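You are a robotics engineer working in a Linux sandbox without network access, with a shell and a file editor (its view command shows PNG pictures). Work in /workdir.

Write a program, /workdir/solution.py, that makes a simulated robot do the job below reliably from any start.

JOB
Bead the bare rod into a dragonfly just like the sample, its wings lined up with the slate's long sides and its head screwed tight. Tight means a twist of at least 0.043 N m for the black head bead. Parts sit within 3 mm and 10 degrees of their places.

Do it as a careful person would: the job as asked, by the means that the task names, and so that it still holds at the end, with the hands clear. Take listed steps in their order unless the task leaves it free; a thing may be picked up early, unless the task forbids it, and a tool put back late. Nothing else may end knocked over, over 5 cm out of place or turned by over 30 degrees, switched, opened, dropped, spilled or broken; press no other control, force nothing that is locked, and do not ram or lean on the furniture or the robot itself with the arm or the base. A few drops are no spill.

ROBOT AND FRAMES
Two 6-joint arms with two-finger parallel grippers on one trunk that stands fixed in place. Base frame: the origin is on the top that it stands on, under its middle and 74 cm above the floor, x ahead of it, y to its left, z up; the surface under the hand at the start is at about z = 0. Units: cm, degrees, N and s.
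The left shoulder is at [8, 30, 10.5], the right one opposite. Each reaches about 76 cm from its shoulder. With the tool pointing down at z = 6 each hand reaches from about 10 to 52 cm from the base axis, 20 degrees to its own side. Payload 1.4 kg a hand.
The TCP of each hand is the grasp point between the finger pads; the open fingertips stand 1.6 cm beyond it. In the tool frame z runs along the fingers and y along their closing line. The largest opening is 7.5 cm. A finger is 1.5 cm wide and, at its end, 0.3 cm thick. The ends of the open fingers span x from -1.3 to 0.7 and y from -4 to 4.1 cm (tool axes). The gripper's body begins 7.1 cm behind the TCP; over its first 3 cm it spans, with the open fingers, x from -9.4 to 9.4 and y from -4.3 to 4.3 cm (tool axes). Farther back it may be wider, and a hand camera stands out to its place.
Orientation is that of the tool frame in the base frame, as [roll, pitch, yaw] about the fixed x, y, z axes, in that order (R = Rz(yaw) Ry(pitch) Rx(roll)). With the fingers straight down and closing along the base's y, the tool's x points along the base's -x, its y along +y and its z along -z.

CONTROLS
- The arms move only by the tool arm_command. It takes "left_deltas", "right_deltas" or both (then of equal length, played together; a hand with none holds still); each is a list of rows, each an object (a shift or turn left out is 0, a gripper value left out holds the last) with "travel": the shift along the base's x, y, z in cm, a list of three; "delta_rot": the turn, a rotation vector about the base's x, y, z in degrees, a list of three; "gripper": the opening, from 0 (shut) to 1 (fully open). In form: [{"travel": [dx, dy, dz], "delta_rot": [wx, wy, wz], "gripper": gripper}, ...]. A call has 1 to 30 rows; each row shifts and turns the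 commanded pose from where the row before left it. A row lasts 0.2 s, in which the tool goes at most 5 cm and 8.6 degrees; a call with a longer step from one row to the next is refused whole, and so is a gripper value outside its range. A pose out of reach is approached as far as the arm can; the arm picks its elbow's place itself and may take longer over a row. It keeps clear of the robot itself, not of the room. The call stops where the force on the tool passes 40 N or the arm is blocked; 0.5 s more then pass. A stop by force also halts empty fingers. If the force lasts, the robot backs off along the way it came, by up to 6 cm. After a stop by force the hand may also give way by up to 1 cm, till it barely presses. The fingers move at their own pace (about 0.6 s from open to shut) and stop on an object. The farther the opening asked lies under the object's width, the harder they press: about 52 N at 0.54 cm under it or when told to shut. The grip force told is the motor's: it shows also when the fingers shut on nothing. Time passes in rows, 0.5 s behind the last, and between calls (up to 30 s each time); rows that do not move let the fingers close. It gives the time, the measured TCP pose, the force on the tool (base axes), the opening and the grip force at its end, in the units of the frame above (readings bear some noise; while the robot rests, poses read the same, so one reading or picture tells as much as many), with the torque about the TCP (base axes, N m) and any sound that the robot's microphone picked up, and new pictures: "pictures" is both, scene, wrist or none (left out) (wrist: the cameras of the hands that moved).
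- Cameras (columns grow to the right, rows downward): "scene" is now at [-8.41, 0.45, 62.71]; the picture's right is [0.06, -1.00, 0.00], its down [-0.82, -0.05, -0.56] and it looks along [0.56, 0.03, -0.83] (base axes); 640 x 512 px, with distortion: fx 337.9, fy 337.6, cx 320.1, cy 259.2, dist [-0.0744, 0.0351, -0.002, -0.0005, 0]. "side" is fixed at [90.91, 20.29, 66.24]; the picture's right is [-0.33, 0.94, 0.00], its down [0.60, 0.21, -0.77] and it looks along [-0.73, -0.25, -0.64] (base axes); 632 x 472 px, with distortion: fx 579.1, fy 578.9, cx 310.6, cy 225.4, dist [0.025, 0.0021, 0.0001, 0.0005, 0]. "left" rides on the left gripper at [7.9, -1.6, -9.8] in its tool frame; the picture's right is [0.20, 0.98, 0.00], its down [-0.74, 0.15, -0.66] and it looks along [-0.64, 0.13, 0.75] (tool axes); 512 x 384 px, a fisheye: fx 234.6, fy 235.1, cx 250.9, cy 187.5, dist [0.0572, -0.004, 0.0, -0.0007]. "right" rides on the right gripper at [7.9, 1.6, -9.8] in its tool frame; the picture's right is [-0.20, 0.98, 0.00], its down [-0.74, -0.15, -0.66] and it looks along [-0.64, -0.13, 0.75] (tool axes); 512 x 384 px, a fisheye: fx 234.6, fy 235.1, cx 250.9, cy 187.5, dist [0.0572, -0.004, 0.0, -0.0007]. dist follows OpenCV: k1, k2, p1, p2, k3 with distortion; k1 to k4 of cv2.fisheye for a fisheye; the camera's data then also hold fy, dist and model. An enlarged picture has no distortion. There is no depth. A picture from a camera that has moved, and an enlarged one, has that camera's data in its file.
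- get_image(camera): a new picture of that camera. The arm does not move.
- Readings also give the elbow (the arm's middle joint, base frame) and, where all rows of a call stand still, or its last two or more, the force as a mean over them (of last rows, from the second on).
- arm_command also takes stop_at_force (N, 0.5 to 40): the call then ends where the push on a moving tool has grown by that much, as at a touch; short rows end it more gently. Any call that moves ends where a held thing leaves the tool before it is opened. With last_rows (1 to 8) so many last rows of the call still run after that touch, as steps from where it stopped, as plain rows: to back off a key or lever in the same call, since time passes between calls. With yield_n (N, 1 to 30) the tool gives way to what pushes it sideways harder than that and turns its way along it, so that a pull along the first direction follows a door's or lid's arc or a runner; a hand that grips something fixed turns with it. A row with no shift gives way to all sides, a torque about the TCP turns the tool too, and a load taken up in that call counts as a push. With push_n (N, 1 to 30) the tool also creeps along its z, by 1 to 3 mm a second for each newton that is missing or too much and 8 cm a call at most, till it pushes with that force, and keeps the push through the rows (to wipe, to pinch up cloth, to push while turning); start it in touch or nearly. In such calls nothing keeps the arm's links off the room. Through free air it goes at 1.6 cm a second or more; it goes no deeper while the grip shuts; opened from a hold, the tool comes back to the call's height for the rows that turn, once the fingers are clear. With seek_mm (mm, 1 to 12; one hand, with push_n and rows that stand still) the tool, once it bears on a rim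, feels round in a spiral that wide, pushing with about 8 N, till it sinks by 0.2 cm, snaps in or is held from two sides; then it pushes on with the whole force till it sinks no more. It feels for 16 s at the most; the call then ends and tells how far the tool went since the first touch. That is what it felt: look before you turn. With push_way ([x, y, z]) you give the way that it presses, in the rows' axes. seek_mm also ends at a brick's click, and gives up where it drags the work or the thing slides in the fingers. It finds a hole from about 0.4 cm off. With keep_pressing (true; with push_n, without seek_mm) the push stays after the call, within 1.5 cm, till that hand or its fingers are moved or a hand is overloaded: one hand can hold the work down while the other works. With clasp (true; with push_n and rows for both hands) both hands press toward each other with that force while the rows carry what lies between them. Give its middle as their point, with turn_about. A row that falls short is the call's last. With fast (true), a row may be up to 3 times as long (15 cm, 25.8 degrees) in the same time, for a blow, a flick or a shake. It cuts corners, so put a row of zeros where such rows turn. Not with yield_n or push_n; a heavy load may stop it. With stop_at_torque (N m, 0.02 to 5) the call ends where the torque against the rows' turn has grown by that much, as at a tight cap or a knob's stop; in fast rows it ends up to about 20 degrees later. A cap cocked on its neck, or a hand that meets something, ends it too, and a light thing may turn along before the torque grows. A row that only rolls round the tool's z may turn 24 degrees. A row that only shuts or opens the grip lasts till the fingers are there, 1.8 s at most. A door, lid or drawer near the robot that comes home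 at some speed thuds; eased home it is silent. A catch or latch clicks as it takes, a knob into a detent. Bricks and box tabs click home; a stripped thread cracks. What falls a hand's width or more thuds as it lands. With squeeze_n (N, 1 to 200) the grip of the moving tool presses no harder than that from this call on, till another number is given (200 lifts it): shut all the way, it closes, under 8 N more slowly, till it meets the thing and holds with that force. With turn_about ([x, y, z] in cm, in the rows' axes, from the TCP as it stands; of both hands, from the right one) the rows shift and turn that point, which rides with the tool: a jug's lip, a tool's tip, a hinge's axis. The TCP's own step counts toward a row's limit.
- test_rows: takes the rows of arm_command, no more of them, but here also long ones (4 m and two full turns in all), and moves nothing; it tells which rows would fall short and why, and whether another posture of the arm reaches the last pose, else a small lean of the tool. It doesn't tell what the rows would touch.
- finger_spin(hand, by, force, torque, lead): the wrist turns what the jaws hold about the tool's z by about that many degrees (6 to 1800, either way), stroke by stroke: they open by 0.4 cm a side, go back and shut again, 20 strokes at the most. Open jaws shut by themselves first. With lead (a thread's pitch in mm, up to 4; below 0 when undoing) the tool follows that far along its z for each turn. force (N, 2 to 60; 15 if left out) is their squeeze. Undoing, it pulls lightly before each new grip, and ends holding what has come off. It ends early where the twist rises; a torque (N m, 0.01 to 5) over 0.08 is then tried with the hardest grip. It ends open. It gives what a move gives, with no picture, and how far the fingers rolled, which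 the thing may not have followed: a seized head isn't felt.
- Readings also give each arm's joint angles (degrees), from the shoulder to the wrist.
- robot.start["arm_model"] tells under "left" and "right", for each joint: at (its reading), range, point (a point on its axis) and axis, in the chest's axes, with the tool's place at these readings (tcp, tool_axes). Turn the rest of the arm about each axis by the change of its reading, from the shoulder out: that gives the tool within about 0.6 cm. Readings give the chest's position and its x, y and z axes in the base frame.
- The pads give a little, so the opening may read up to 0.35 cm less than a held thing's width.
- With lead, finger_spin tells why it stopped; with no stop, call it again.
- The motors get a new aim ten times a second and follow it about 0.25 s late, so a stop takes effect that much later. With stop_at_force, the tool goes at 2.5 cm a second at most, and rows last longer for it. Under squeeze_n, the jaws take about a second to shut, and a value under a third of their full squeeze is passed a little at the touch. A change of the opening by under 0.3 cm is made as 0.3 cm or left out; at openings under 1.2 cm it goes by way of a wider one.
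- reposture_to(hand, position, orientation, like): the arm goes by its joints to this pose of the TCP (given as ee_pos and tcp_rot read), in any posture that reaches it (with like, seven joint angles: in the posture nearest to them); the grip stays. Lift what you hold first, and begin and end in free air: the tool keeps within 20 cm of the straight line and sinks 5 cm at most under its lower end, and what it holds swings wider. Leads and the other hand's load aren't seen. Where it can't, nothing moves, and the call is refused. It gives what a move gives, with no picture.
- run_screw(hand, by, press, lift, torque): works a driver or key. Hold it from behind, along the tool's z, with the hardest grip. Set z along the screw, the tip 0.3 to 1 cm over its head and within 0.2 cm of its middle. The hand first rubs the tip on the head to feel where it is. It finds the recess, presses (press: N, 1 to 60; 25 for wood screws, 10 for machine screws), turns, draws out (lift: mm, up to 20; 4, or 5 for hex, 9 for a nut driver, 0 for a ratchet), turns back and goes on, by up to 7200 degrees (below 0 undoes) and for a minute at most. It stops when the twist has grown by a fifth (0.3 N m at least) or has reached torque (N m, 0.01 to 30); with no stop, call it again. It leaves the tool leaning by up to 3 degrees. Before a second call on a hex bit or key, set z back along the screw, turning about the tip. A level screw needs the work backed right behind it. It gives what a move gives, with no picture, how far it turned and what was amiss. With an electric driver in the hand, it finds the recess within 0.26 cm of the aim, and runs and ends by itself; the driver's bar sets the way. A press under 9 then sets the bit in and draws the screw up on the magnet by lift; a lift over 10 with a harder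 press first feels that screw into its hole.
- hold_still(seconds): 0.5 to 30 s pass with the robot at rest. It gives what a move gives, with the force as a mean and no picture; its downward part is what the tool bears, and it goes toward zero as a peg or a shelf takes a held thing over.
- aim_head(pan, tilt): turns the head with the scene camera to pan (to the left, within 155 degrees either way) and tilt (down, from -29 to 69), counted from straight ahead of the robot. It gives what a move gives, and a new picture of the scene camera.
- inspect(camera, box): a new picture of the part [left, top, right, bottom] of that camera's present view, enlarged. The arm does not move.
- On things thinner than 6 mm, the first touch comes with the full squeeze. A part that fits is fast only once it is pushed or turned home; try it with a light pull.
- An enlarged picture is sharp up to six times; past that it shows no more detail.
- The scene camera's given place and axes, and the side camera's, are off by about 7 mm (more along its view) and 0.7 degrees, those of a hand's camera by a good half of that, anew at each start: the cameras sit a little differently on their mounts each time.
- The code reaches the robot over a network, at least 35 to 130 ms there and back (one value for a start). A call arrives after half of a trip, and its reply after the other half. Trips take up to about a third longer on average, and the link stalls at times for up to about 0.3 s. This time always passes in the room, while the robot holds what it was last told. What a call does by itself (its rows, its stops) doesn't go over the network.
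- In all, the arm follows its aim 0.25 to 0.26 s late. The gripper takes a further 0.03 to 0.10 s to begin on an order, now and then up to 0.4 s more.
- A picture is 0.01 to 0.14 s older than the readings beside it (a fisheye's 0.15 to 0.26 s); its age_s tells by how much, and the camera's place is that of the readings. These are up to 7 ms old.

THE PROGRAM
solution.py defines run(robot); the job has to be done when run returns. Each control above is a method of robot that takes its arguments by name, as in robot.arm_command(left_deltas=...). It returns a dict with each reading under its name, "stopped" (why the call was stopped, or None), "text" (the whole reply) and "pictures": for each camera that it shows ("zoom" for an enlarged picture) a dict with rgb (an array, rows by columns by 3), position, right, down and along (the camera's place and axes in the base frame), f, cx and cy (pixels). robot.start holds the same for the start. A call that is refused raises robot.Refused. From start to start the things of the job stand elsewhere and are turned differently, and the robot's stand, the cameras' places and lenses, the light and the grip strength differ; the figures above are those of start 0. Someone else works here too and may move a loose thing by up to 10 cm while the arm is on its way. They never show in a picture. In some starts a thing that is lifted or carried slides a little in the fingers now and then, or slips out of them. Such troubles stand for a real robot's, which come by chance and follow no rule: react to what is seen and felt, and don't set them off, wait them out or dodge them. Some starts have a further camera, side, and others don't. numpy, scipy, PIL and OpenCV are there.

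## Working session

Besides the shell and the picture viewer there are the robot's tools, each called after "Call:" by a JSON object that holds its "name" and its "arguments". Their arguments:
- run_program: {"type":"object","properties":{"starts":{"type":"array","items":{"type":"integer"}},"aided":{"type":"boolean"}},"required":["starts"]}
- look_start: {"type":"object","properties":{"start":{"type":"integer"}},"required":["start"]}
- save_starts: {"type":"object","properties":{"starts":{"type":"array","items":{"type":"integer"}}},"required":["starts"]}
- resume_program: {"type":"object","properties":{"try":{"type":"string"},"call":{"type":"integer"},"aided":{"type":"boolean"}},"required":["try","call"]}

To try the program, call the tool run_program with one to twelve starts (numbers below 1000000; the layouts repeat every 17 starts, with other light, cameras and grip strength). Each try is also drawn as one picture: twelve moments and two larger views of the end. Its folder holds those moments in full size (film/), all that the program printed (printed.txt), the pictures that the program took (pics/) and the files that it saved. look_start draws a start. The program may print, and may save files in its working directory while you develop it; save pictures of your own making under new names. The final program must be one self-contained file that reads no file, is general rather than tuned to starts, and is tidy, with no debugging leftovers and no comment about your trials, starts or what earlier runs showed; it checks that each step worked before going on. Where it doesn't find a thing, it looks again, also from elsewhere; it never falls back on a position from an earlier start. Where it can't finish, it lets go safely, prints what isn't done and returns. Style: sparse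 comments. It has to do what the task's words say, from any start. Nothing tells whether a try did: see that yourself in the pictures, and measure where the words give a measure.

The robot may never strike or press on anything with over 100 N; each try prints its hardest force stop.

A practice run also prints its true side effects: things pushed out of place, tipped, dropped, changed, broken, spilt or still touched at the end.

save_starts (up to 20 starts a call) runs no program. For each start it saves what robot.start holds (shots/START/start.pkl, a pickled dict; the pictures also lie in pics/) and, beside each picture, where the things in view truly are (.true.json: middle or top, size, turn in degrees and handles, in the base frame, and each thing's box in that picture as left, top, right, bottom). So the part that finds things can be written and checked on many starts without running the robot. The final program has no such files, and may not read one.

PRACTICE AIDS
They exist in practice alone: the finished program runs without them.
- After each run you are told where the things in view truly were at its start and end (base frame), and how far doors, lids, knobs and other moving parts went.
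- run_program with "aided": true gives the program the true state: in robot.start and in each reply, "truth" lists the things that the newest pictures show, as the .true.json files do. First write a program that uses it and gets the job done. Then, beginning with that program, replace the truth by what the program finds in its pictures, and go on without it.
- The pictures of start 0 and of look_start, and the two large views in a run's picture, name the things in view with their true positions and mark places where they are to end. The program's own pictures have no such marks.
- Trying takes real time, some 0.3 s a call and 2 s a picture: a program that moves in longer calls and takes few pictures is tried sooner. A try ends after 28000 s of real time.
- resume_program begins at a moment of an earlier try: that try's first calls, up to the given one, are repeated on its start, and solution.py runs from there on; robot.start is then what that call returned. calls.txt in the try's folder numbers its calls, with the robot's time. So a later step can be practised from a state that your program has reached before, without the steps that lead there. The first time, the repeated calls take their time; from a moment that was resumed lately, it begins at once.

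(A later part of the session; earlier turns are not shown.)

```bash
cd /workdir; cat src/i_finish.py src/j_run.py
```

```text
# ---------------------------------------------------------------- lining the wings up

COMB_RADIUS = 3.3


def wing_errors(bench):
    """For each pair of wings on the rod, its angle to the slate's long sides."""
    view, errors = bench.look_at_stand(), {}
    for part in bench.stack()[:bench.done]:
        if part.shape.blades:
            pose, fit = wing_direction(view, part.shape, part.pose, np.arange(-90, 90.))
            if fit < 0.2:
                raise Setback(f'the {full_name(part.shape)} are not to be seen on the rod')
            errors[part.shape] = wrap(bearing(bench.stand.R.T @ pose.R[:, 0]), 180)
    return errors


def astride(hub, azimuth, tilt, back=0):
    """The tool's pose with its fingers on both sides of the near blade."""
    height = hub.shape.blades[0].points[:, 2].mean() - 0.2
    return aimed(hub.pose.p - (COMB_RADIUS + back) * heading(azimuth) + Z * (height + 0.3 * back), azimuth, tilt, CORNER)


def comb(bench, shape, error, bias):
    """Leads the near blade round between the open fingers, and closes them until it has no play."""
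    hub, plans = next(part for part in bench.stack() if part.shape is shape), []
    things = [part for part in bench.things() if norm((part.pose.p - hub.pose.p)[:2]) > 1]
    for arm in bench.arms:
        for line in bearing(hub.pose.R[:, 0]) + bias + np.array([0, 180]):
            for tilt in (55, 62):
                azimuths = line + np.linspace(error - np.clip(error, -15, 15), 0, 8)
                q, ok = arm.solve([astride(hub, azimuths[0], tilt, 4.5), *(astride(hub, a, tilt) for a in azimuths)])
                room = min(3, clearance(arm, q, FULL_OPENING, things).min()) if ok.all() else -9
                plans.append((room + min(arm.slack(q).min(), 40) / 100, arm, tilt, azimuths, q[0]))
    room, arm, tilt, azimuths, posture = max(plans, key=lambda plan: plan[0])
    if room < 1:
        raise Setback(f'the {full_name(shape)} are out of reach')
    bench.travel(arm, posture, FULL_OPENING)
    for back in (4.5, 0):
        if not find_tip(bench, arm):
            raise Setback('the rod is not where it was')
        if back:
            arm.follow(arm.solve([astride(hub, a, tilt).shifted(arm.rod_offset) for a in azimuths], arm.q)[0], 1)
    arm.settle(astride(hub, azimuths[-1], tilt).shifted(arm.rod_offset), 0.08, 0.3, 3)
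    for opening in (3, 1.5, 0.45, 3):
        arm.grip(opening, 4)
    arm.glide(astride(hub, azimuths[-1], tilt, 6).shifted(arm.rod_offset), 1)


def line_up_wings(bench):
    biases = {}
    for attempt in range(8):
        errors = wing_errors(bench)
        astray = [shape for shape in errors if abs(errors[shape]) > 4.5 + 0.4 * attempt]
        if not astray:
            return
        shape = astray[0]
        biases[shape] = np.clip(biases[shape] - 0.6 * errors[shape], -8, 8) if shape in biases else 0
        comb(bench, shape, errors[shape], biases[shape])
    raise Setback('the wings could not be lined up')


# ---------------------------------------------------------------- screwing the head on

THREAD_TURNS = 6


def widest_stroke(bench, arm, other_posture):
    """The tilt and the falling azimuths of the longest clockwise stroke that the hand has room for."""
    middle, other = bench.stack()[-1].pose.p + Z * THREAD_LENGTH, (bench.other(arm), other_posture)
    azimuths, strokes = arm.bearing_of(middle) + np.arange(50, -51, -5), []
    things = [part for part in bench.things() if norm((part.pose.p - middle)[:2]) > 1]
    for tilt in (35, 40, 45, 50):
        q, ok = arm.solve([aimed(middle, azimuth, tilt) for azimuth in azimuths])
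        ok &= (arm.slack(q) > 2) & (clearance(arm, q, 4, things, None, other) > 2)
        strokes += [(tilt, azimuths[run]) for run in np.split(np.arange(len(ok)), np.flatnonzero(np.diff(ok)) + 1) if ok[run[0]]]
    return max(strokes, key=lambda stroke: len(stroke[1]) - stroke[0] / 4, default=(0, []))


class Screwing:
    """One hand that turns the head stroke by stroke, by circling it."""

    def __init__(self, bench, arm):
        self.bench, self.arm = bench, arm
        self.tilt, self.azimuths = widest_stroke(bench, arm, bench.other(arm).q)
        if len(self.azimuths) < 5:
            raise Setback(f'the {arm.name} hand has no room to turn the head')
        self.marks, self.middles = np.linspace(self.azimuths[-1], self.azimuths[0], 4), []
        middle = bench.stack(arm)[-1].pose.p + Z * THREAD_LENGTH / 2
        bench.travel(arm, arm.nearest(aimed(middle + 2.5 * Z - heading(self.marks[0]), self.marks[0], self.tilt)), 4)
        middle = self.find_head(middle, 2.5).p
        for mark in self.marks:
            arm.glide(aimed(middle + 0.2 * Z, mark, self.tilt))
            head = self.find_head(middle, 1)
            middle = head.p
            self.middles.append(middle)
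        self.phase, self.lead = bearing(head.R[:, 0]), np.zeros(3)
        self.middles = np.array(self.middles)  # the readings put the head at another place for each azimuth

    def find_head(self, middle, reach):
        view = self.arm.look(middle, 3 if reach > 1 else 6)
        hidden = self.arm.cover(self.arm.tool.into(middle), view.pose.p)
        seen, score = locate(view, HEAD, Pose(middle, np.eye(3)), reach, 0.5 * reach, 3, None if reach > 1 else hidden)
        if score < 0.35:
            raise Setback('the head is not on the rod')
        return seen

    def circle(self, azimuths, point, lead=0, **options):
        middles = np.stack([np.interp(azimuths, self.marks, column) for column in self.middles.T], 1)
        points = np.linspace(point, point + lead, len(azimuths))
        path, _ = self.arm.solve([aimed(m, a, self.tilt, p) for m, a, p in zip(middles, azimuths, points)], self.arm.q)
        return self.arm.follow(path, **options)

    def stroke(self, squeeze, span=100, **options):
        """Turns the fingers with the head by up to span, and brings them back. Gives how far they turned."""
        arm = self.arm
        miss = arm.tool.into(self.middles[-1]) - GRIP_POINT
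        self.lead = np.clip(self.lead - 0.6 * miss, -0.5, 0.5)
        if np.any(np.abs(miss) > [0.25, 0.15, 0.25]):
            arm.settle(aimed(self.middles[-1], self.azimuths[0], self.tilt), 0.17, 0.2, 2, GRIP_POINT)
        point, start = arm.tool.into(self.middles[-1]) * [1, 0, 1], bearing(arm.tool.R[:, 2])
        arm.grip(0, squeeze)
        if arm.width < 1.5:
            raise Setback('the fingers missed the head')
        self.circle(self.azimuths[1:span // 5 + 1], point, **options)
        turned = wrap(start - bearing(arm.tool.R[:, 2]))
        self.twist = arm.torque[2]
        arm.grip(3.6, SQUEEZE)
        self.circle(np.linspace(self.azimuths[0] - turned, self.azimuths[0], 12)[1:], GRIP_POINT, self.lead)
        head, phase = self.find_head(self.middles[-1], 1), self.phase
        self.middles += head.p - self.middles[-1]
        self.phase = bearing(head.R[:, 0])
        return turned, wrap(self.phase - phase, 360 / BELT_DOTS)


def start_thread(bench, arm):
    """Gives the head its first turn before the fingers let go of it."""
    middle = arm.tool.out(arm.load.pose.p)
    path, ok = arm.solve([arm.tool.turned(turn(-Z * a), middle) for a in range(5, 41, 5)], arm.q)
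    other = bench.other(arm)
    ok &= clearance(arm, path, 4, stacked(bench.sample, bench.order) + FIXTURES, None, (other, other.q)) > 1.5
    if ok[0]:
        arm.follow(path[np.logical_and.accumulate(ok)])
    let_go(arm)


def plan_hold(bench, arm):
    """The pose in which the shut fingers press on the slate, with the most room left for the other hand."""
    spots = [bench.stand.out([x, y, 0]) for x in (-3.3, -1.7, 0, 1.7, 3.3) for y in (-2.5, 0, 2.5) if np.hypot(x, y) > 2.4]
    turns = [attitude(arm.bearing_of(bench.stand.p) + swing, tilt, roll)
             for swing in range(-45, 46, 15) for tilt in (40, 48, 56) for roll in (0, 45, 90, -45, -90)]
    poses = [Pose(spot - R @ CORNER, R) for spot in spots for R in turns]
    q, ok = arm.solve(poses)
    middles, radii = body(arm, q, 0)
    lever = norm(middles[0] - poses[0].out(CORNER), axis=1)
    around = bench.floors() + [part for part in bench.things() if part.pose is not bench.stand]
    room = np.where(ok, ((distance_to(around, middles) - radii) / np.interp(lever, [1, 20], [0.7, 1.3])).min(1), -9)
    chosen = [k for k in np.argsort(-room)[:60] if room[k] > 1]
    spans = [len(widest_stroke(bench, bench.other(arm), q[k])[1]) for k in chosen]
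    merits = [min(span, 12) / 4 + min(room[k], 2.5) - norm(poses[k].out(CORNER) - bench.stand.p) / 3 for k, span in zip(chosen, spans)]
    return (max(merits), poses[chosen[np.argmax(merits)]]) if chosen else (0, None)


def hold_slate(bench, arm, pose):
    back = 3.5 * Z - 2 * pose.R[:, 2] * [1, 1, 0]
    bench.travel(arm, arm.nearest(pose.shifted(back)), 4)
    foot = bench.stack()[0]
    seen, score = locate(arm.look(foot.pose.p, 3), foot.shape, foot.pose, 2.5, 1.2, 4)
    if score < 0.3:
        raise Setback('the stand is not where it was')
    arm.grip(0)
    arm.glide(pose.shifted(seen.p - foot.pose.p + 1.5 * Z))
    arm.glide(pose.shifted(seen.p - foot.pose.p + 0.2 * Z), 0.7)
    arm.press_down(8)


def screw_tight(bench):
    bench.look_at_stand()
    (merit, pose), holder = max(((plan_hold(bench, arm), arm) for arm in bench.arms),
                                key=lambda plan: plan[0][0] + plan[1].distance_of(bench.stand.p) / 20)
    if pose is None:
        raise Setback('no hand has room to hold the slate')
    hold_slate(bench, holder, pose)
    screwing = Screwing(bench, bench.other(holder))
    still = 0
    while bench.turned < 360 * (THREAD_TURNS + 2) and still < 3:
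        turned, slip = screwing.stroke(3, 90)
        bench.turned += turned
        still = (still + 1) * (abs(slip) < 1.5)
    for squeeze in (4, 4, 6, 6, 8, 8, 12, 16, 24, 36, 50):
        screwing.stroke(squeeze, 40)
    for arm in bench.arms:
        arm.glide(hover_over(arm, arm.tool))
# ---------------------------------------------------------------- the job


def fetch(bench, shape, whim):
    """Picks such a part up, and gives the arm that holds it."""
    if not any(part.shape is shape for part in bench.parts):
        bench.search_by_hand(shape)
    for _ in range(4):
        parts = sorted((part for part in bench.parts if part.shape is shape), key=lambda part: -part.score)
        grasps = [choose_grasp(bench, part, whim) for part in parts[:bench.order[bench.done:].count(shape)]]
        if not any(grasps):
            raise Setback(f'the {full_name(shape)} is out of reach')
        grasp = max(filter(None, grasps), key=lambda g: g.cost)
        if pick(bench, grasp):
            return grasp.arm
    raise Setback(f'it is not clear how the {full_name(shape)} lies')


def add_part(bench, whim):
    shape = bench.order[bench.done]
    for _ in range(5):
        arm = fetch(bench, shape, whim)
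        choice = handling_cost(arm, shape, arm.load.pose.R, bench.stand, 5) < 7 and choose_yaw(bench, arm)
        if choice:
            break
        set_down(bench, arm)
    else:
        raise Setback(f'the {full_name(shape)} could not be stood up')
    bench.tried = bench.done
    thread(bench, arm, *choice)
    if shape is HEAD:
        start_thread(bench, arm)
    else:
        let_go(arm)
    if not is_threaded(bench, bench.other(arm)):
        raise Setback(f'the {full_name(shape)} did not go on the rod')
    bench.done += 1


def get_acquainted(bench):
    """Each hand learns its errors from the bare stand, and has its say on what the sample is made of."""
    for arm in bench.arms:
        watch(bench, arm)
        slate, score = locate(arm.look(bench.stand.p, 2.5), SLATE, bench.stand, 4, 2, 5)
        if score > 0.2:
            arm.learn(slate, bench.stand, (4 * X, 4 * Y, -4 * X, -4 * Y), 0.5)
        if not find_tip(bench, arm):
            raise Setback('the rod is not where it was')
        view = arm.look(bench.sample.p + Z * ROD_LENGTH / 2, 2)
        bench.readings.append(read_stack(view, Pose(locate(view, SLATE, bench.sample, 2, 1, 3)[0].p, bench.sample.R)))
    votes = [(sum(fit for other, fit in bench.readings if other == order), order) for order, _ in bench.readings]
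    vote, order = max(votes, key=lambda vote: vote[0])
    if vote < 0.3:
        raise Setback('the sample could not be read')
    bench.order = order


def free_hands(bench):
    for arm in bench.arms:
        if arm.load and arm.width > 0.6:
            set_down(bench, arm)
        arm.load = None


def work(bench, whim):
    free_hands(bench)
    bench.survey()
    if not bench.order:
        get_acquainted(bench)
    elif bench.tried == bench.done and is_threaded(bench, bench.arms[0]):
        bench.done += 1
    while bench.done < len(bench.order):
        if bench.done and bench.order[bench.done - 1].blades:
            line_up_wings(bench)
        add_part(bench, whim)
        whim = 0
    screw_tight(bench)
    line_up_wings(bench)


def run(robot):
    bench, failures = Bench(robot), []
    for arm in bench.arms:
        arm.calibrate()
    while len(failures) < 12 and failures.count(bench.done) < 4:
        try:
            work(bench, 0.5 * failures.count(bench.done))
            break
        except Setback as setback:
            print(f'Setback: {setback}.')
            failures.append(bench.done)
    for arm in bench.arms:
        bench.park(arm)
```

```bash
cd /workdir; cat src/c_arm.py src/f_bench.py
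```

```text
# ---------------------------------------------------------------- one arm

FULL_OPENING = 7.5
CORNER = np.array([0.7, 0, 1.6])  # the fingertips' lowest edge when the tool leans forward
FINGER_OUTLINE = np.array([[-0.7, 0, 0], [0, 0, 0], [0, 0.11, 0], [0, 0.16, 0.06], [0, 0.24, 0.07], [0, 0.31, 0.02],
                           [0, 0.36, -0.12]])
STICTION = np.array([0.42, 1.3, 0.72, 0.9, 0.72, 0.7])  # how far a joint's command has to lead it
ROCKING = np.outer(np.repeat(np.linspace(1.4, 0.8, 9) * (-1) ** np.arange(9), 2), STICTION * [1, -1, 1, 1, 1, 1])
ERROR_SPREADS = np.array([1, 1, 1.2, 2, 2, 2, 1.2, 0.9, 0.5])


class Setback(Exception):
    """A step didn't work; it takes a fresh look before going on."""


class Arm:
    def __init__(self, robot, name):
        self.robot, self.name, self.side = robot, name, 1 if name == 'left' else -1
        start = robot.start
        chest = Pose(np.array(start['chest position']), np.array(start['chest axes']).T)
        self.chain = self.nominal = Chain(start['arm_model'][name], chest)
        self.sightings, self.errors = [], np.zeros(9)
        self.read(start)
        self.aim, self.aim_doubt = self.q.copy(), np.full(6, 0.3)  # where the last command would rest, friction apart
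        self.lens = View(start['pictures'][name])
        self.mount = self.told.inverse() @ self.lens.pose
        self.load = None  # the part in the jaws, posed in the tool's frame
        self.rod_offset = np.zeros(3)  # from where the head camera saw the rod to where this hand sees it
        self.watching = False

    def read(self, reply):
        def value(key):
            return np.array(reply[f'{self.name}_{key}'])

        self.told = Pose(value('ee_pos'), Rotation.from_euler('xyz', value('tcp_rot'), degrees=True).as_matrix())
        self.q = value('joint angles')[Chain.USED]
        self.width = float(value('width'))
        self.force, self.torque = value('wrist_force'), value('wrist_torque')

    @property
    def tool(self):
        return self.chain.pose(self.q) @ self.nominal.pose(self.q).inverse() @ self.told

    def solve(self, poses, seed=None):
        return self.chain.solve(poses, seed)

    def nearest(self, goal, point=CORNER, seed=None):
        """The posture for the goal; where a joint's end is in the way, the point gets there with the tool turned a little."""
        for _ in range(4):
            (seed,), (ok,) = self.solve([goal], seed)
            if ok:
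                break
            R = self.chain.pose(seed).R
            goal = Pose(goal.out(point) - R @ point, R)
        return seed

    def slack(self, q):
        return np.minimum(q - self.chain.low, self.chain.high - q).min(-1)

    def bearing_of(self, point):
        return bearing(point - self.chain.base)

    def distance_of(self, point):
        return norm((point - self.chain.base)[..., :2], axis=-1)

    def learn(self, seen, known, spots=(5 * Z, -5 * Z), depth_weight=1.0):
        """Fits the arm's errors to all that its camera has seen of things whose poses are known."""
        self.sightings += [(self.q, self.tool.into(seen.out(spot)), known.out(spot), [depth_weight]) for spot in spots]
        q, local, places, weights = map(np.array, zip(*self.sightings))
        sights = unit(local - self.mount.p)

        def misfit(errors):
            p, R, _, _ = self.nominal.adjusted(errors).forward(q)
            misses = np.einsum('nij,ni->nj', R, places - p) - local
            misses -= sights * np.sum(misses * sights, 1, keepdims=True) * (1 - weights)
            return np.r_[misses.ravel() / 0.25, errors / ERROR_SPREADS]

        self.errors = least_squares(misfit, self.errors, loss='soft_l1', f_scale=1.5).x
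        self.chain = self.nominal.adjusted(self.errors)

    def play(self, postures, opening=None, **options):
        """Commands the postures, one to a row. False where a torque stop ended it."""
        postures = np.array(postures)
        for first in range(0, len(postures), 30):
            part = postures[first:first + 30]
            p, R, _, _ = self.nominal.forward(np.vstack([self.aim, part]))
            turns = turn_of(R[1:] @ R[:-1].transpose(0, 2, 1))
            rows = [{'travel': a.tolist(), 'delta_rot': b.tolist()} for a, b in zip(np.diff(p, axis=0), turns)]
            if opening is not None:
                rows[0]['gripper'] = float(np.clip(opening / FULL_OPENING, 0, 1))
            reply = self.robot.arm_command(**{f'{self.name}_deltas': rows}, **options)
            self.read(reply)
            stopped = reply['stopped'] or 'out of reach' * ('out of reach' in reply['text'])
            self.aim_doubt += 1 if stopped else 0.005 + (0.01 * norm(part[-1] - self.aim)) ** 2
            self.aim = self.q.copy() if stopped else part[-1]
            if 'torque grew' in stopped:
                return False
            if stopped:
                raise Setback(f'the {self.name} arm was held up: {stopped}')
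        return True

    def follow(self, path, speed=3.5, **options):
        """Goes through the postures at speed (cm a row), leading each joint by its friction."""
        path = np.vstack([self.q, path])
        fine = np.vstack([np.linspace(a, b, 12, endpoint=False) for a, b in zip(path, path[1:])] + [path[-1:]])
        p, R, _, _ = self.chain.forward(fine)
        turns = norm(turn_of(R[1:] @ R[:-1].transpose(0, 2, 1)), axis=1)
        clock = np.r_[0, np.cumsum(np.maximum(norm(np.diff(p, axis=0), axis=1) / speed, turns / 5) + 1e-6)]
        count = int(np.ceil(clock[-1])) + 2
        pace = np.minimum(1, np.minimum(np.arange(count) + 1, count - np.arange(count)) / 3)
        ticks = np.cumsum(pace) / pace.sum() * clock[-1]
        rows = np.stack([np.interp(ticks, clock, column) for column in fine.T], 1)
        way = np.clip(np.diff(np.vstack([self.q, rows]), axis=0) / pace[:, None] * pace.sum() / 0.4, -1, 1)
        led = rows + way * STICTION
        arrived = self.play(self.short_steps([*led, led[-1], led[-1], rows[-1]]), **options)
        self.correct_aim(0.5, arrived & (np.abs(way[-1]) == 1))
        return arrived

    def correct_aim(self, scatter, moved=True):
        """Commands are relative, so where the joints come to rest shows how the true aim differs."""
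        gain = moved * self.aim_doubt / (self.aim_doubt + scatter ** 2)
        self.aim = self.aim + gain * np.clip(self.q - self.aim, -3, 3)
        self.aim_doubt *= 1 - gain

    def short_steps(self, postures):
        p, R, _, _ = self.nominal.forward(np.vstack([self.aim, postures]))
        sizes = np.maximum(norm(np.diff(p, axis=0), axis=1) / 4.7,
                           norm(turn_of(R[1:] @ R[:-1].transpose(0, 2, 1)), axis=1) / 8.2)
        return np.vstack([np.linspace(a, b, int(size) + 2)[1:] for a, b, size in zip([self.aim, *postures], postures, sizes)])

    def glide(self, goal, speed=1.5, **options):
        """Goes in a straight line, as far as the arm reaches."""
        start = self.tool
        twist = turn_of(goal.R @ start.R.T)
        shares = np.linspace(0, 1, int(norm(goal.p - start.p) / 2 + norm(twist) / 8) + 2)[1:]
        path, _ = self.solve([Pose(start.p + s * (goal.p - start.p), turn(s * twist) @ start.R) for s in shares], self.q)
        self.follow(path, speed, **options)

    def settle(self, goal, across, height, tries, point=CORNER):
        """Rocks the joints about their goal, less and less, so that friction can't hold them off it."""
        q = self.nearest(goal, point, self.q)
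        for _ in range(tries):
            miss = goal.out(point) - self.tool.out(point)
            if norm(miss[:2]) < across and abs(miss[2]) < height and np.abs(q - self.q).max() < 2:
                break
            lag = np.outer(np.clip(0.85 - np.arange(len(ROCKING)) / 7, 0, 1), self.q - q)
            self.play(self.short_steps([*(q + lag + ROCKING), q]))
            self.correct_aim(0.2)

    def shoulder_sweep(self, point):
        """How a point of the tool shifts for one degree of the shoulder."""
        _, _, joints, axes = self.chain.forward(self.q)
        return np.radians(np.cross(axes[0, 1], self.tool.out(point) - joints[0, 1]))

    def rise(self, point=CORNER):
        """How a point of the tool shifts while the shoulder lifts it by 1 cm."""
        sweep = self.shoulder_sweep(point)
        return sweep / sweep[2]

    def raised(self, pose, height, point=CORNER):
        """The pose from which the shoulder alone lowers the point by that height into the given one."""
        _, _, joints, axes = self.chain.forward(self.q)
        return pose.turned(turn(axes[0, 1] * height / self.shoulder_sweep(point)[2]), joints[0, 1])

    def sink(self, depth, boost=0):
        """Lowers the hand by the shoulder alone, which keeps it from straying sideways."""
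        change = np.eye(6)[1] * -depth / self.shoulder_sweep(CORNER)[2]
        led = self.q + change + np.sign(change) * STICTION * (1 + boost)
        self.play(self.short_steps([led, led, led, self.q + change]))

    def sink_to(self, height):
        """Brings the fingertips to that height without rocking them."""
        boost = -0.15
        for attempt in range(6):
            depth = self.tool.out(CORNER)[2] - height
            if abs(depth) < 0.12 + 0.02 * attempt or boost > 0.4:
                break
            self.sink(depth, boost)
            boost += 0.15 * np.sign((self.tool.out(CORNER)[2] - height) * depth)

    def press_down(self, force):
        self.play([self.aim] * 12, push_n=force, push_way=[0, 0, -1], keep_pressing=True)
        self.aim_doubt += 4

    def grip(self, opening, squeeze=200):
        self.play([self.aim] * 2, opening, squeeze_n=squeeze)

    def look(self, point, zoom=6):
        self.lens.pose = self.tool @ self.mount
        return enlarge(self.robot, self.name, self.lens, point, np.array([512, 512]) / zoom)

    def cover(self, middle, camera):
        """Tells which points, given from the middle of a thing in the jaws, the fingers hide from the camera."""
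        tool, half = self.tool, self.width / 2
        eye = tool.into(camera)

        def hidden(offsets):
            points = middle + offsets @ tool.R
            covered = (offsets[:, 2] > 0.3) & (norm(offsets, axis=1) < 1.4) & (half < 1.25)  # between closed fingers the top is in deep shade
            for y in (-half - 0.4, -half, half, half + 0.4):
                share = (y - points[:, 1]) / (eye[1] - points[:, 1] + 1e-9)
                x, _, z = (points + share[:, None] * (eye - points) - CORNER).T
                covered |= (share > 0) & (x < 0.1) & (z < 0.1) & (x > 1.1 * z - 1.3)
            return covered

        return hidden

    def calibrate(self):
        """Finds the camera's place on the hand from the two fingertips."""
        tips, found = [CORNER + side * self.width / 2 * Y for side in (-1, 1)], []
        for tip in tips:
            view = self.look(self.tool.out(tip))
            view.pose = self.mount
            found.append((view, find_fingertip(view, tip)))
        if any(pixel is None for _, pixel in found):
            return False

        def moved(x):
            return Pose(self.mount.p + x[:3], turn(x[3:]) @ self.mount.R)

        def misfit(x):
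            for view, _ in found:
                view.pose = moved(x)
            return np.concatenate([view.pixels(tip) - pixel for tip, (view, pixel) in zip(tips, found)] + [x / 0.4])

        x = least_squares(misfit, np.zeros(6)).x
        if norm(x[:3]) > 2.3 or norm(x[3:]) > 2.5:
            return False
        self.mount = moved(x)
        return True


def enlarge(robot, camera, lens, point, size):
    size = np.minimum(size, lens.size)
    middle = np.clip(lens.pixels(point), size / 2, lens.size - size / 2)
    box = np.r_[middle - size / 2, middle + size / 2].round().astype(int).tolist()
    return View(robot.inspect(camera=camera, box=box)['pictures']['zoom'], lens.pose)


def find_fingertip(view, tip):
    """The pixel where the pad's edge meets the end of the dark finger."""
    side = np.sign(tip[1])
    corners = view.pixels(tip + FINGER_OUTLINE * [1, side, 1])
    value, origin = view.hsv[..., 2] * 70, view.pixels(tip)
    gx, gy = cv2.Sobel(value, -1, 1, 0) / 8, cv2.Sobel(value, -1, 0, 1) / 8
    grid = np.dstack(np.meshgrid(*[np.arange(-180, 181)] * 2))
    votes = []
    for a, b in zip(corners, corners[1:]):
        normal = side * unit(b - a)[::-1] * [1, -1]
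        rise = strength(np.maximum(gx * normal[0] + gy * normal[1], 0)).astype(np.float32)
        votes += [sample(rise, grid + pixel) for pixel in np.linspace(a, b, int(norm(b - a) ** 0.6) + 2)[1:-1]]
    votes = np.mean(votes, 0)
    return origin + grid.reshape(-1, 2)[votes.argmax()] if votes.max() > 0.3 else None
# ---------------------------------------------------------------- both arms at the table


def full_name(shape):
    return 'black head bead' if shape is HEAD else f'{shape.name} {"wings" if shape.blades else "bead"}'


class Bench:
    """Knows where things are, and moves the arms among them."""

    def __init__(self, robot):
        self.robot, self.rng = robot, np.random.default_rng(0)
        self.arms = [Arm(robot, 'left'), Arm(robot, 'right')]
        self.lens = self.board = self.stand = self.sample = None
        self.order, self.done, self.parts, self.pegs = [], 0, [], []
        self.readings = []  # of the sample
        self.tried = None  # the place in the order of the last part that was brought to the rod
        self.turned = 0

    def other(self, arm):
        return self.arms[arm is self.arms[0]]

    def tip(self, arm):
        return self.stand.p + Z * ROD_LENGTH + arm.rod_offset

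    def stack(self, arm=None):
        """All the parts in their places on the rod, as that hand or the head camera sees it."""
        return stacked(self.stand.shifted(arm.rod_offset if arm else 0), self.order)

    def floors(self):
        return [TABLE, Part(BOARD, self.board)]

    def stands(self, count=None):
        """Both slates with their rods, and what is on them once count parts are threaded."""
        things = stacked(self.sample, self.order or self.readings[0][0])
        things += self.stack()[:self.done if count is None else count]
        for slate in (self.stand, self.sample):
            things += [Part(SLATE, slate), Part(rod_shape(ROD_LENGTH), slate.shifted(Z * ROD_LENGTH))]
        return things

    def things(self, but=None, count=None):
        return FIXTURES + self.stands(count) + self.pegs + [part for part in self.parts if part is not but]

    def travel(self, arm, goal, opening=None, make_way=True):
        other, things = self.other(arm), self.floors() + self.things()

        def room_at(q):
            return clearance(arm, q, max(arm.width, opening or 0), things, arm.load, (other, other.q))

        blocked = make_way and clearance(arm, goal, arm.width, [], arm.load, (other, other.q))[0] < 2.5
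        for margin in () if blocked else (3, 2) if make_way else (3, 2, 1):
            path = find_path(arm, goal, room_at, margin, self.rng)
            if path is not None:
                arm.watching, arm.rod_offset = False, np.zeros(3)
                arm.follow(path, 2.5 if arm.load else 3.5, opening=opening)
                return
        if not make_way:
            raise Setback(f'the {arm.name} arm has no free way')
        self.park(other)
        self.travel(arm, goal, opening, make_way=False)

    def park(self, arm):
        goal = arm.chain.solve([Pose(arm.chain.base + [16, 3 * arm.side, 18], attitude(10 * arm.side, 50))])[0][0]
        if self.stand is None:
            arm.follow([goal])
        elif np.abs(goal - arm.q).max() > 4:
            self.travel(arm, goal, make_way=False)

    def park_both(self):
        for arm in sorted(self.arms, key=lambda a: -a.tool.p[2]):
            self.park(arm)

    def survey(self):
        """Finds everything anew with the head camera."""
        self.park_both()
        for pan, tilt in ((0, 56), (14, 52), (-14, 60)):
            lens = View(self.robot.aim_head(pan=pan, tilt=tilt)['pictures']['scene'])
            view = mosaic(self.robot, lens, 31)
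            board = find_board(view)
            slates = find_slates(view, board) if board else []
            if len(slates) == 2:
                break
        else:
            raise Setback('the board with its two slates was not found')
        lens.pose = view.pose
        self.lens, self.board, (self.stand, self.sample) = lens, board, slates
        if not self.order:
            self.readings.append(read_stack(view, self.sample))
        self.parts = find_parts(view, board, self.stands(), SHAPES.values())
        self.pegs = find_pegs(view, board, self.parts)

    def look_at_stand(self):
        """An enlarged picture of the stand, whose pose is found anew in it."""
        self.park_both()
        middle = self.stand.p + Z * ROD_LENGTH / 2
        view = enlarge(self.robot, 'scene', self.lens, middle, np.array([25, 21]) * self.lens.scale_at(middle))
        pose, score = fit_slate(view, search(view, SLATE, self.stand, 2, count=1)[0])
        if score < 0.25:
            raise Setback('the stand is not where it was')
        self.stand = pose
        return view

    def move_to_see(self, point, skip=0):
        """Brings a hand's camera to a free place that faces the point, and gives that arm."""
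        options = []
        for arm in self.arms:
            ways = [(arm.bearing_of(point) + swing, tilt, distance)
                    for swing in (0, -25, 25) for tilt in (15, 25, 5) for distance in (22, 28)]
            poses = [Pose(point, attitude(way, tilt)) @ Pose(distance * unit([0.2, 0, -1]), np.eye(3)) for way, tilt, distance in ways]
            q, ok = arm.solve([pose.shifted(-pose.R @ arm.mount.p) for pose in poses])
            ok &= clearance(arm, q, FULL_OPENING, self.floors() + self.things()) > 2.5
            options += [(k + abs(arm.distance_of(point) - 45), arm, q[k]) for k in np.flatnonzero(ok)]
        if len(options) <= skip:
            return None
        _, arm, goal = sorted(options, key=lambda option: option[0])[skip]
        self.travel(arm, goal, FULL_OPENING)
        return arm

    def search_by_hand(self, shape):
        """Looks where the head camera doesn't see: behind the stands first, then all over the table."""
        spots = [slate.p * [1, 1, 0] + k * unit((slate.p - self.lens.pose.p) * [1, 1, 0])
                 for k in (13, 7) for slate in (self.sample, self.stand)]
        spots += [np.array([x, y, 0.]) for x in (30, 48, 66, 14) for y in (-36, -18, 0, 18, 36)]
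        for spot in spots:
            arm = self.move_to_see(spot)
            if arm:
                found = find_parts(arm.look(spot, 2), self.board, self.stands(), rivals(shape))
                found = [part for part in found if part.shape is shape and part.score > 0.55
                         and distance_to(self.things(), part.pose.p) > 0.3]
                if found:
                    self.parts.append(Part(shape, found[0].pose, surveyed=False))
                    return
        raise Setback(f'no {full_name(shape)} was found')
```

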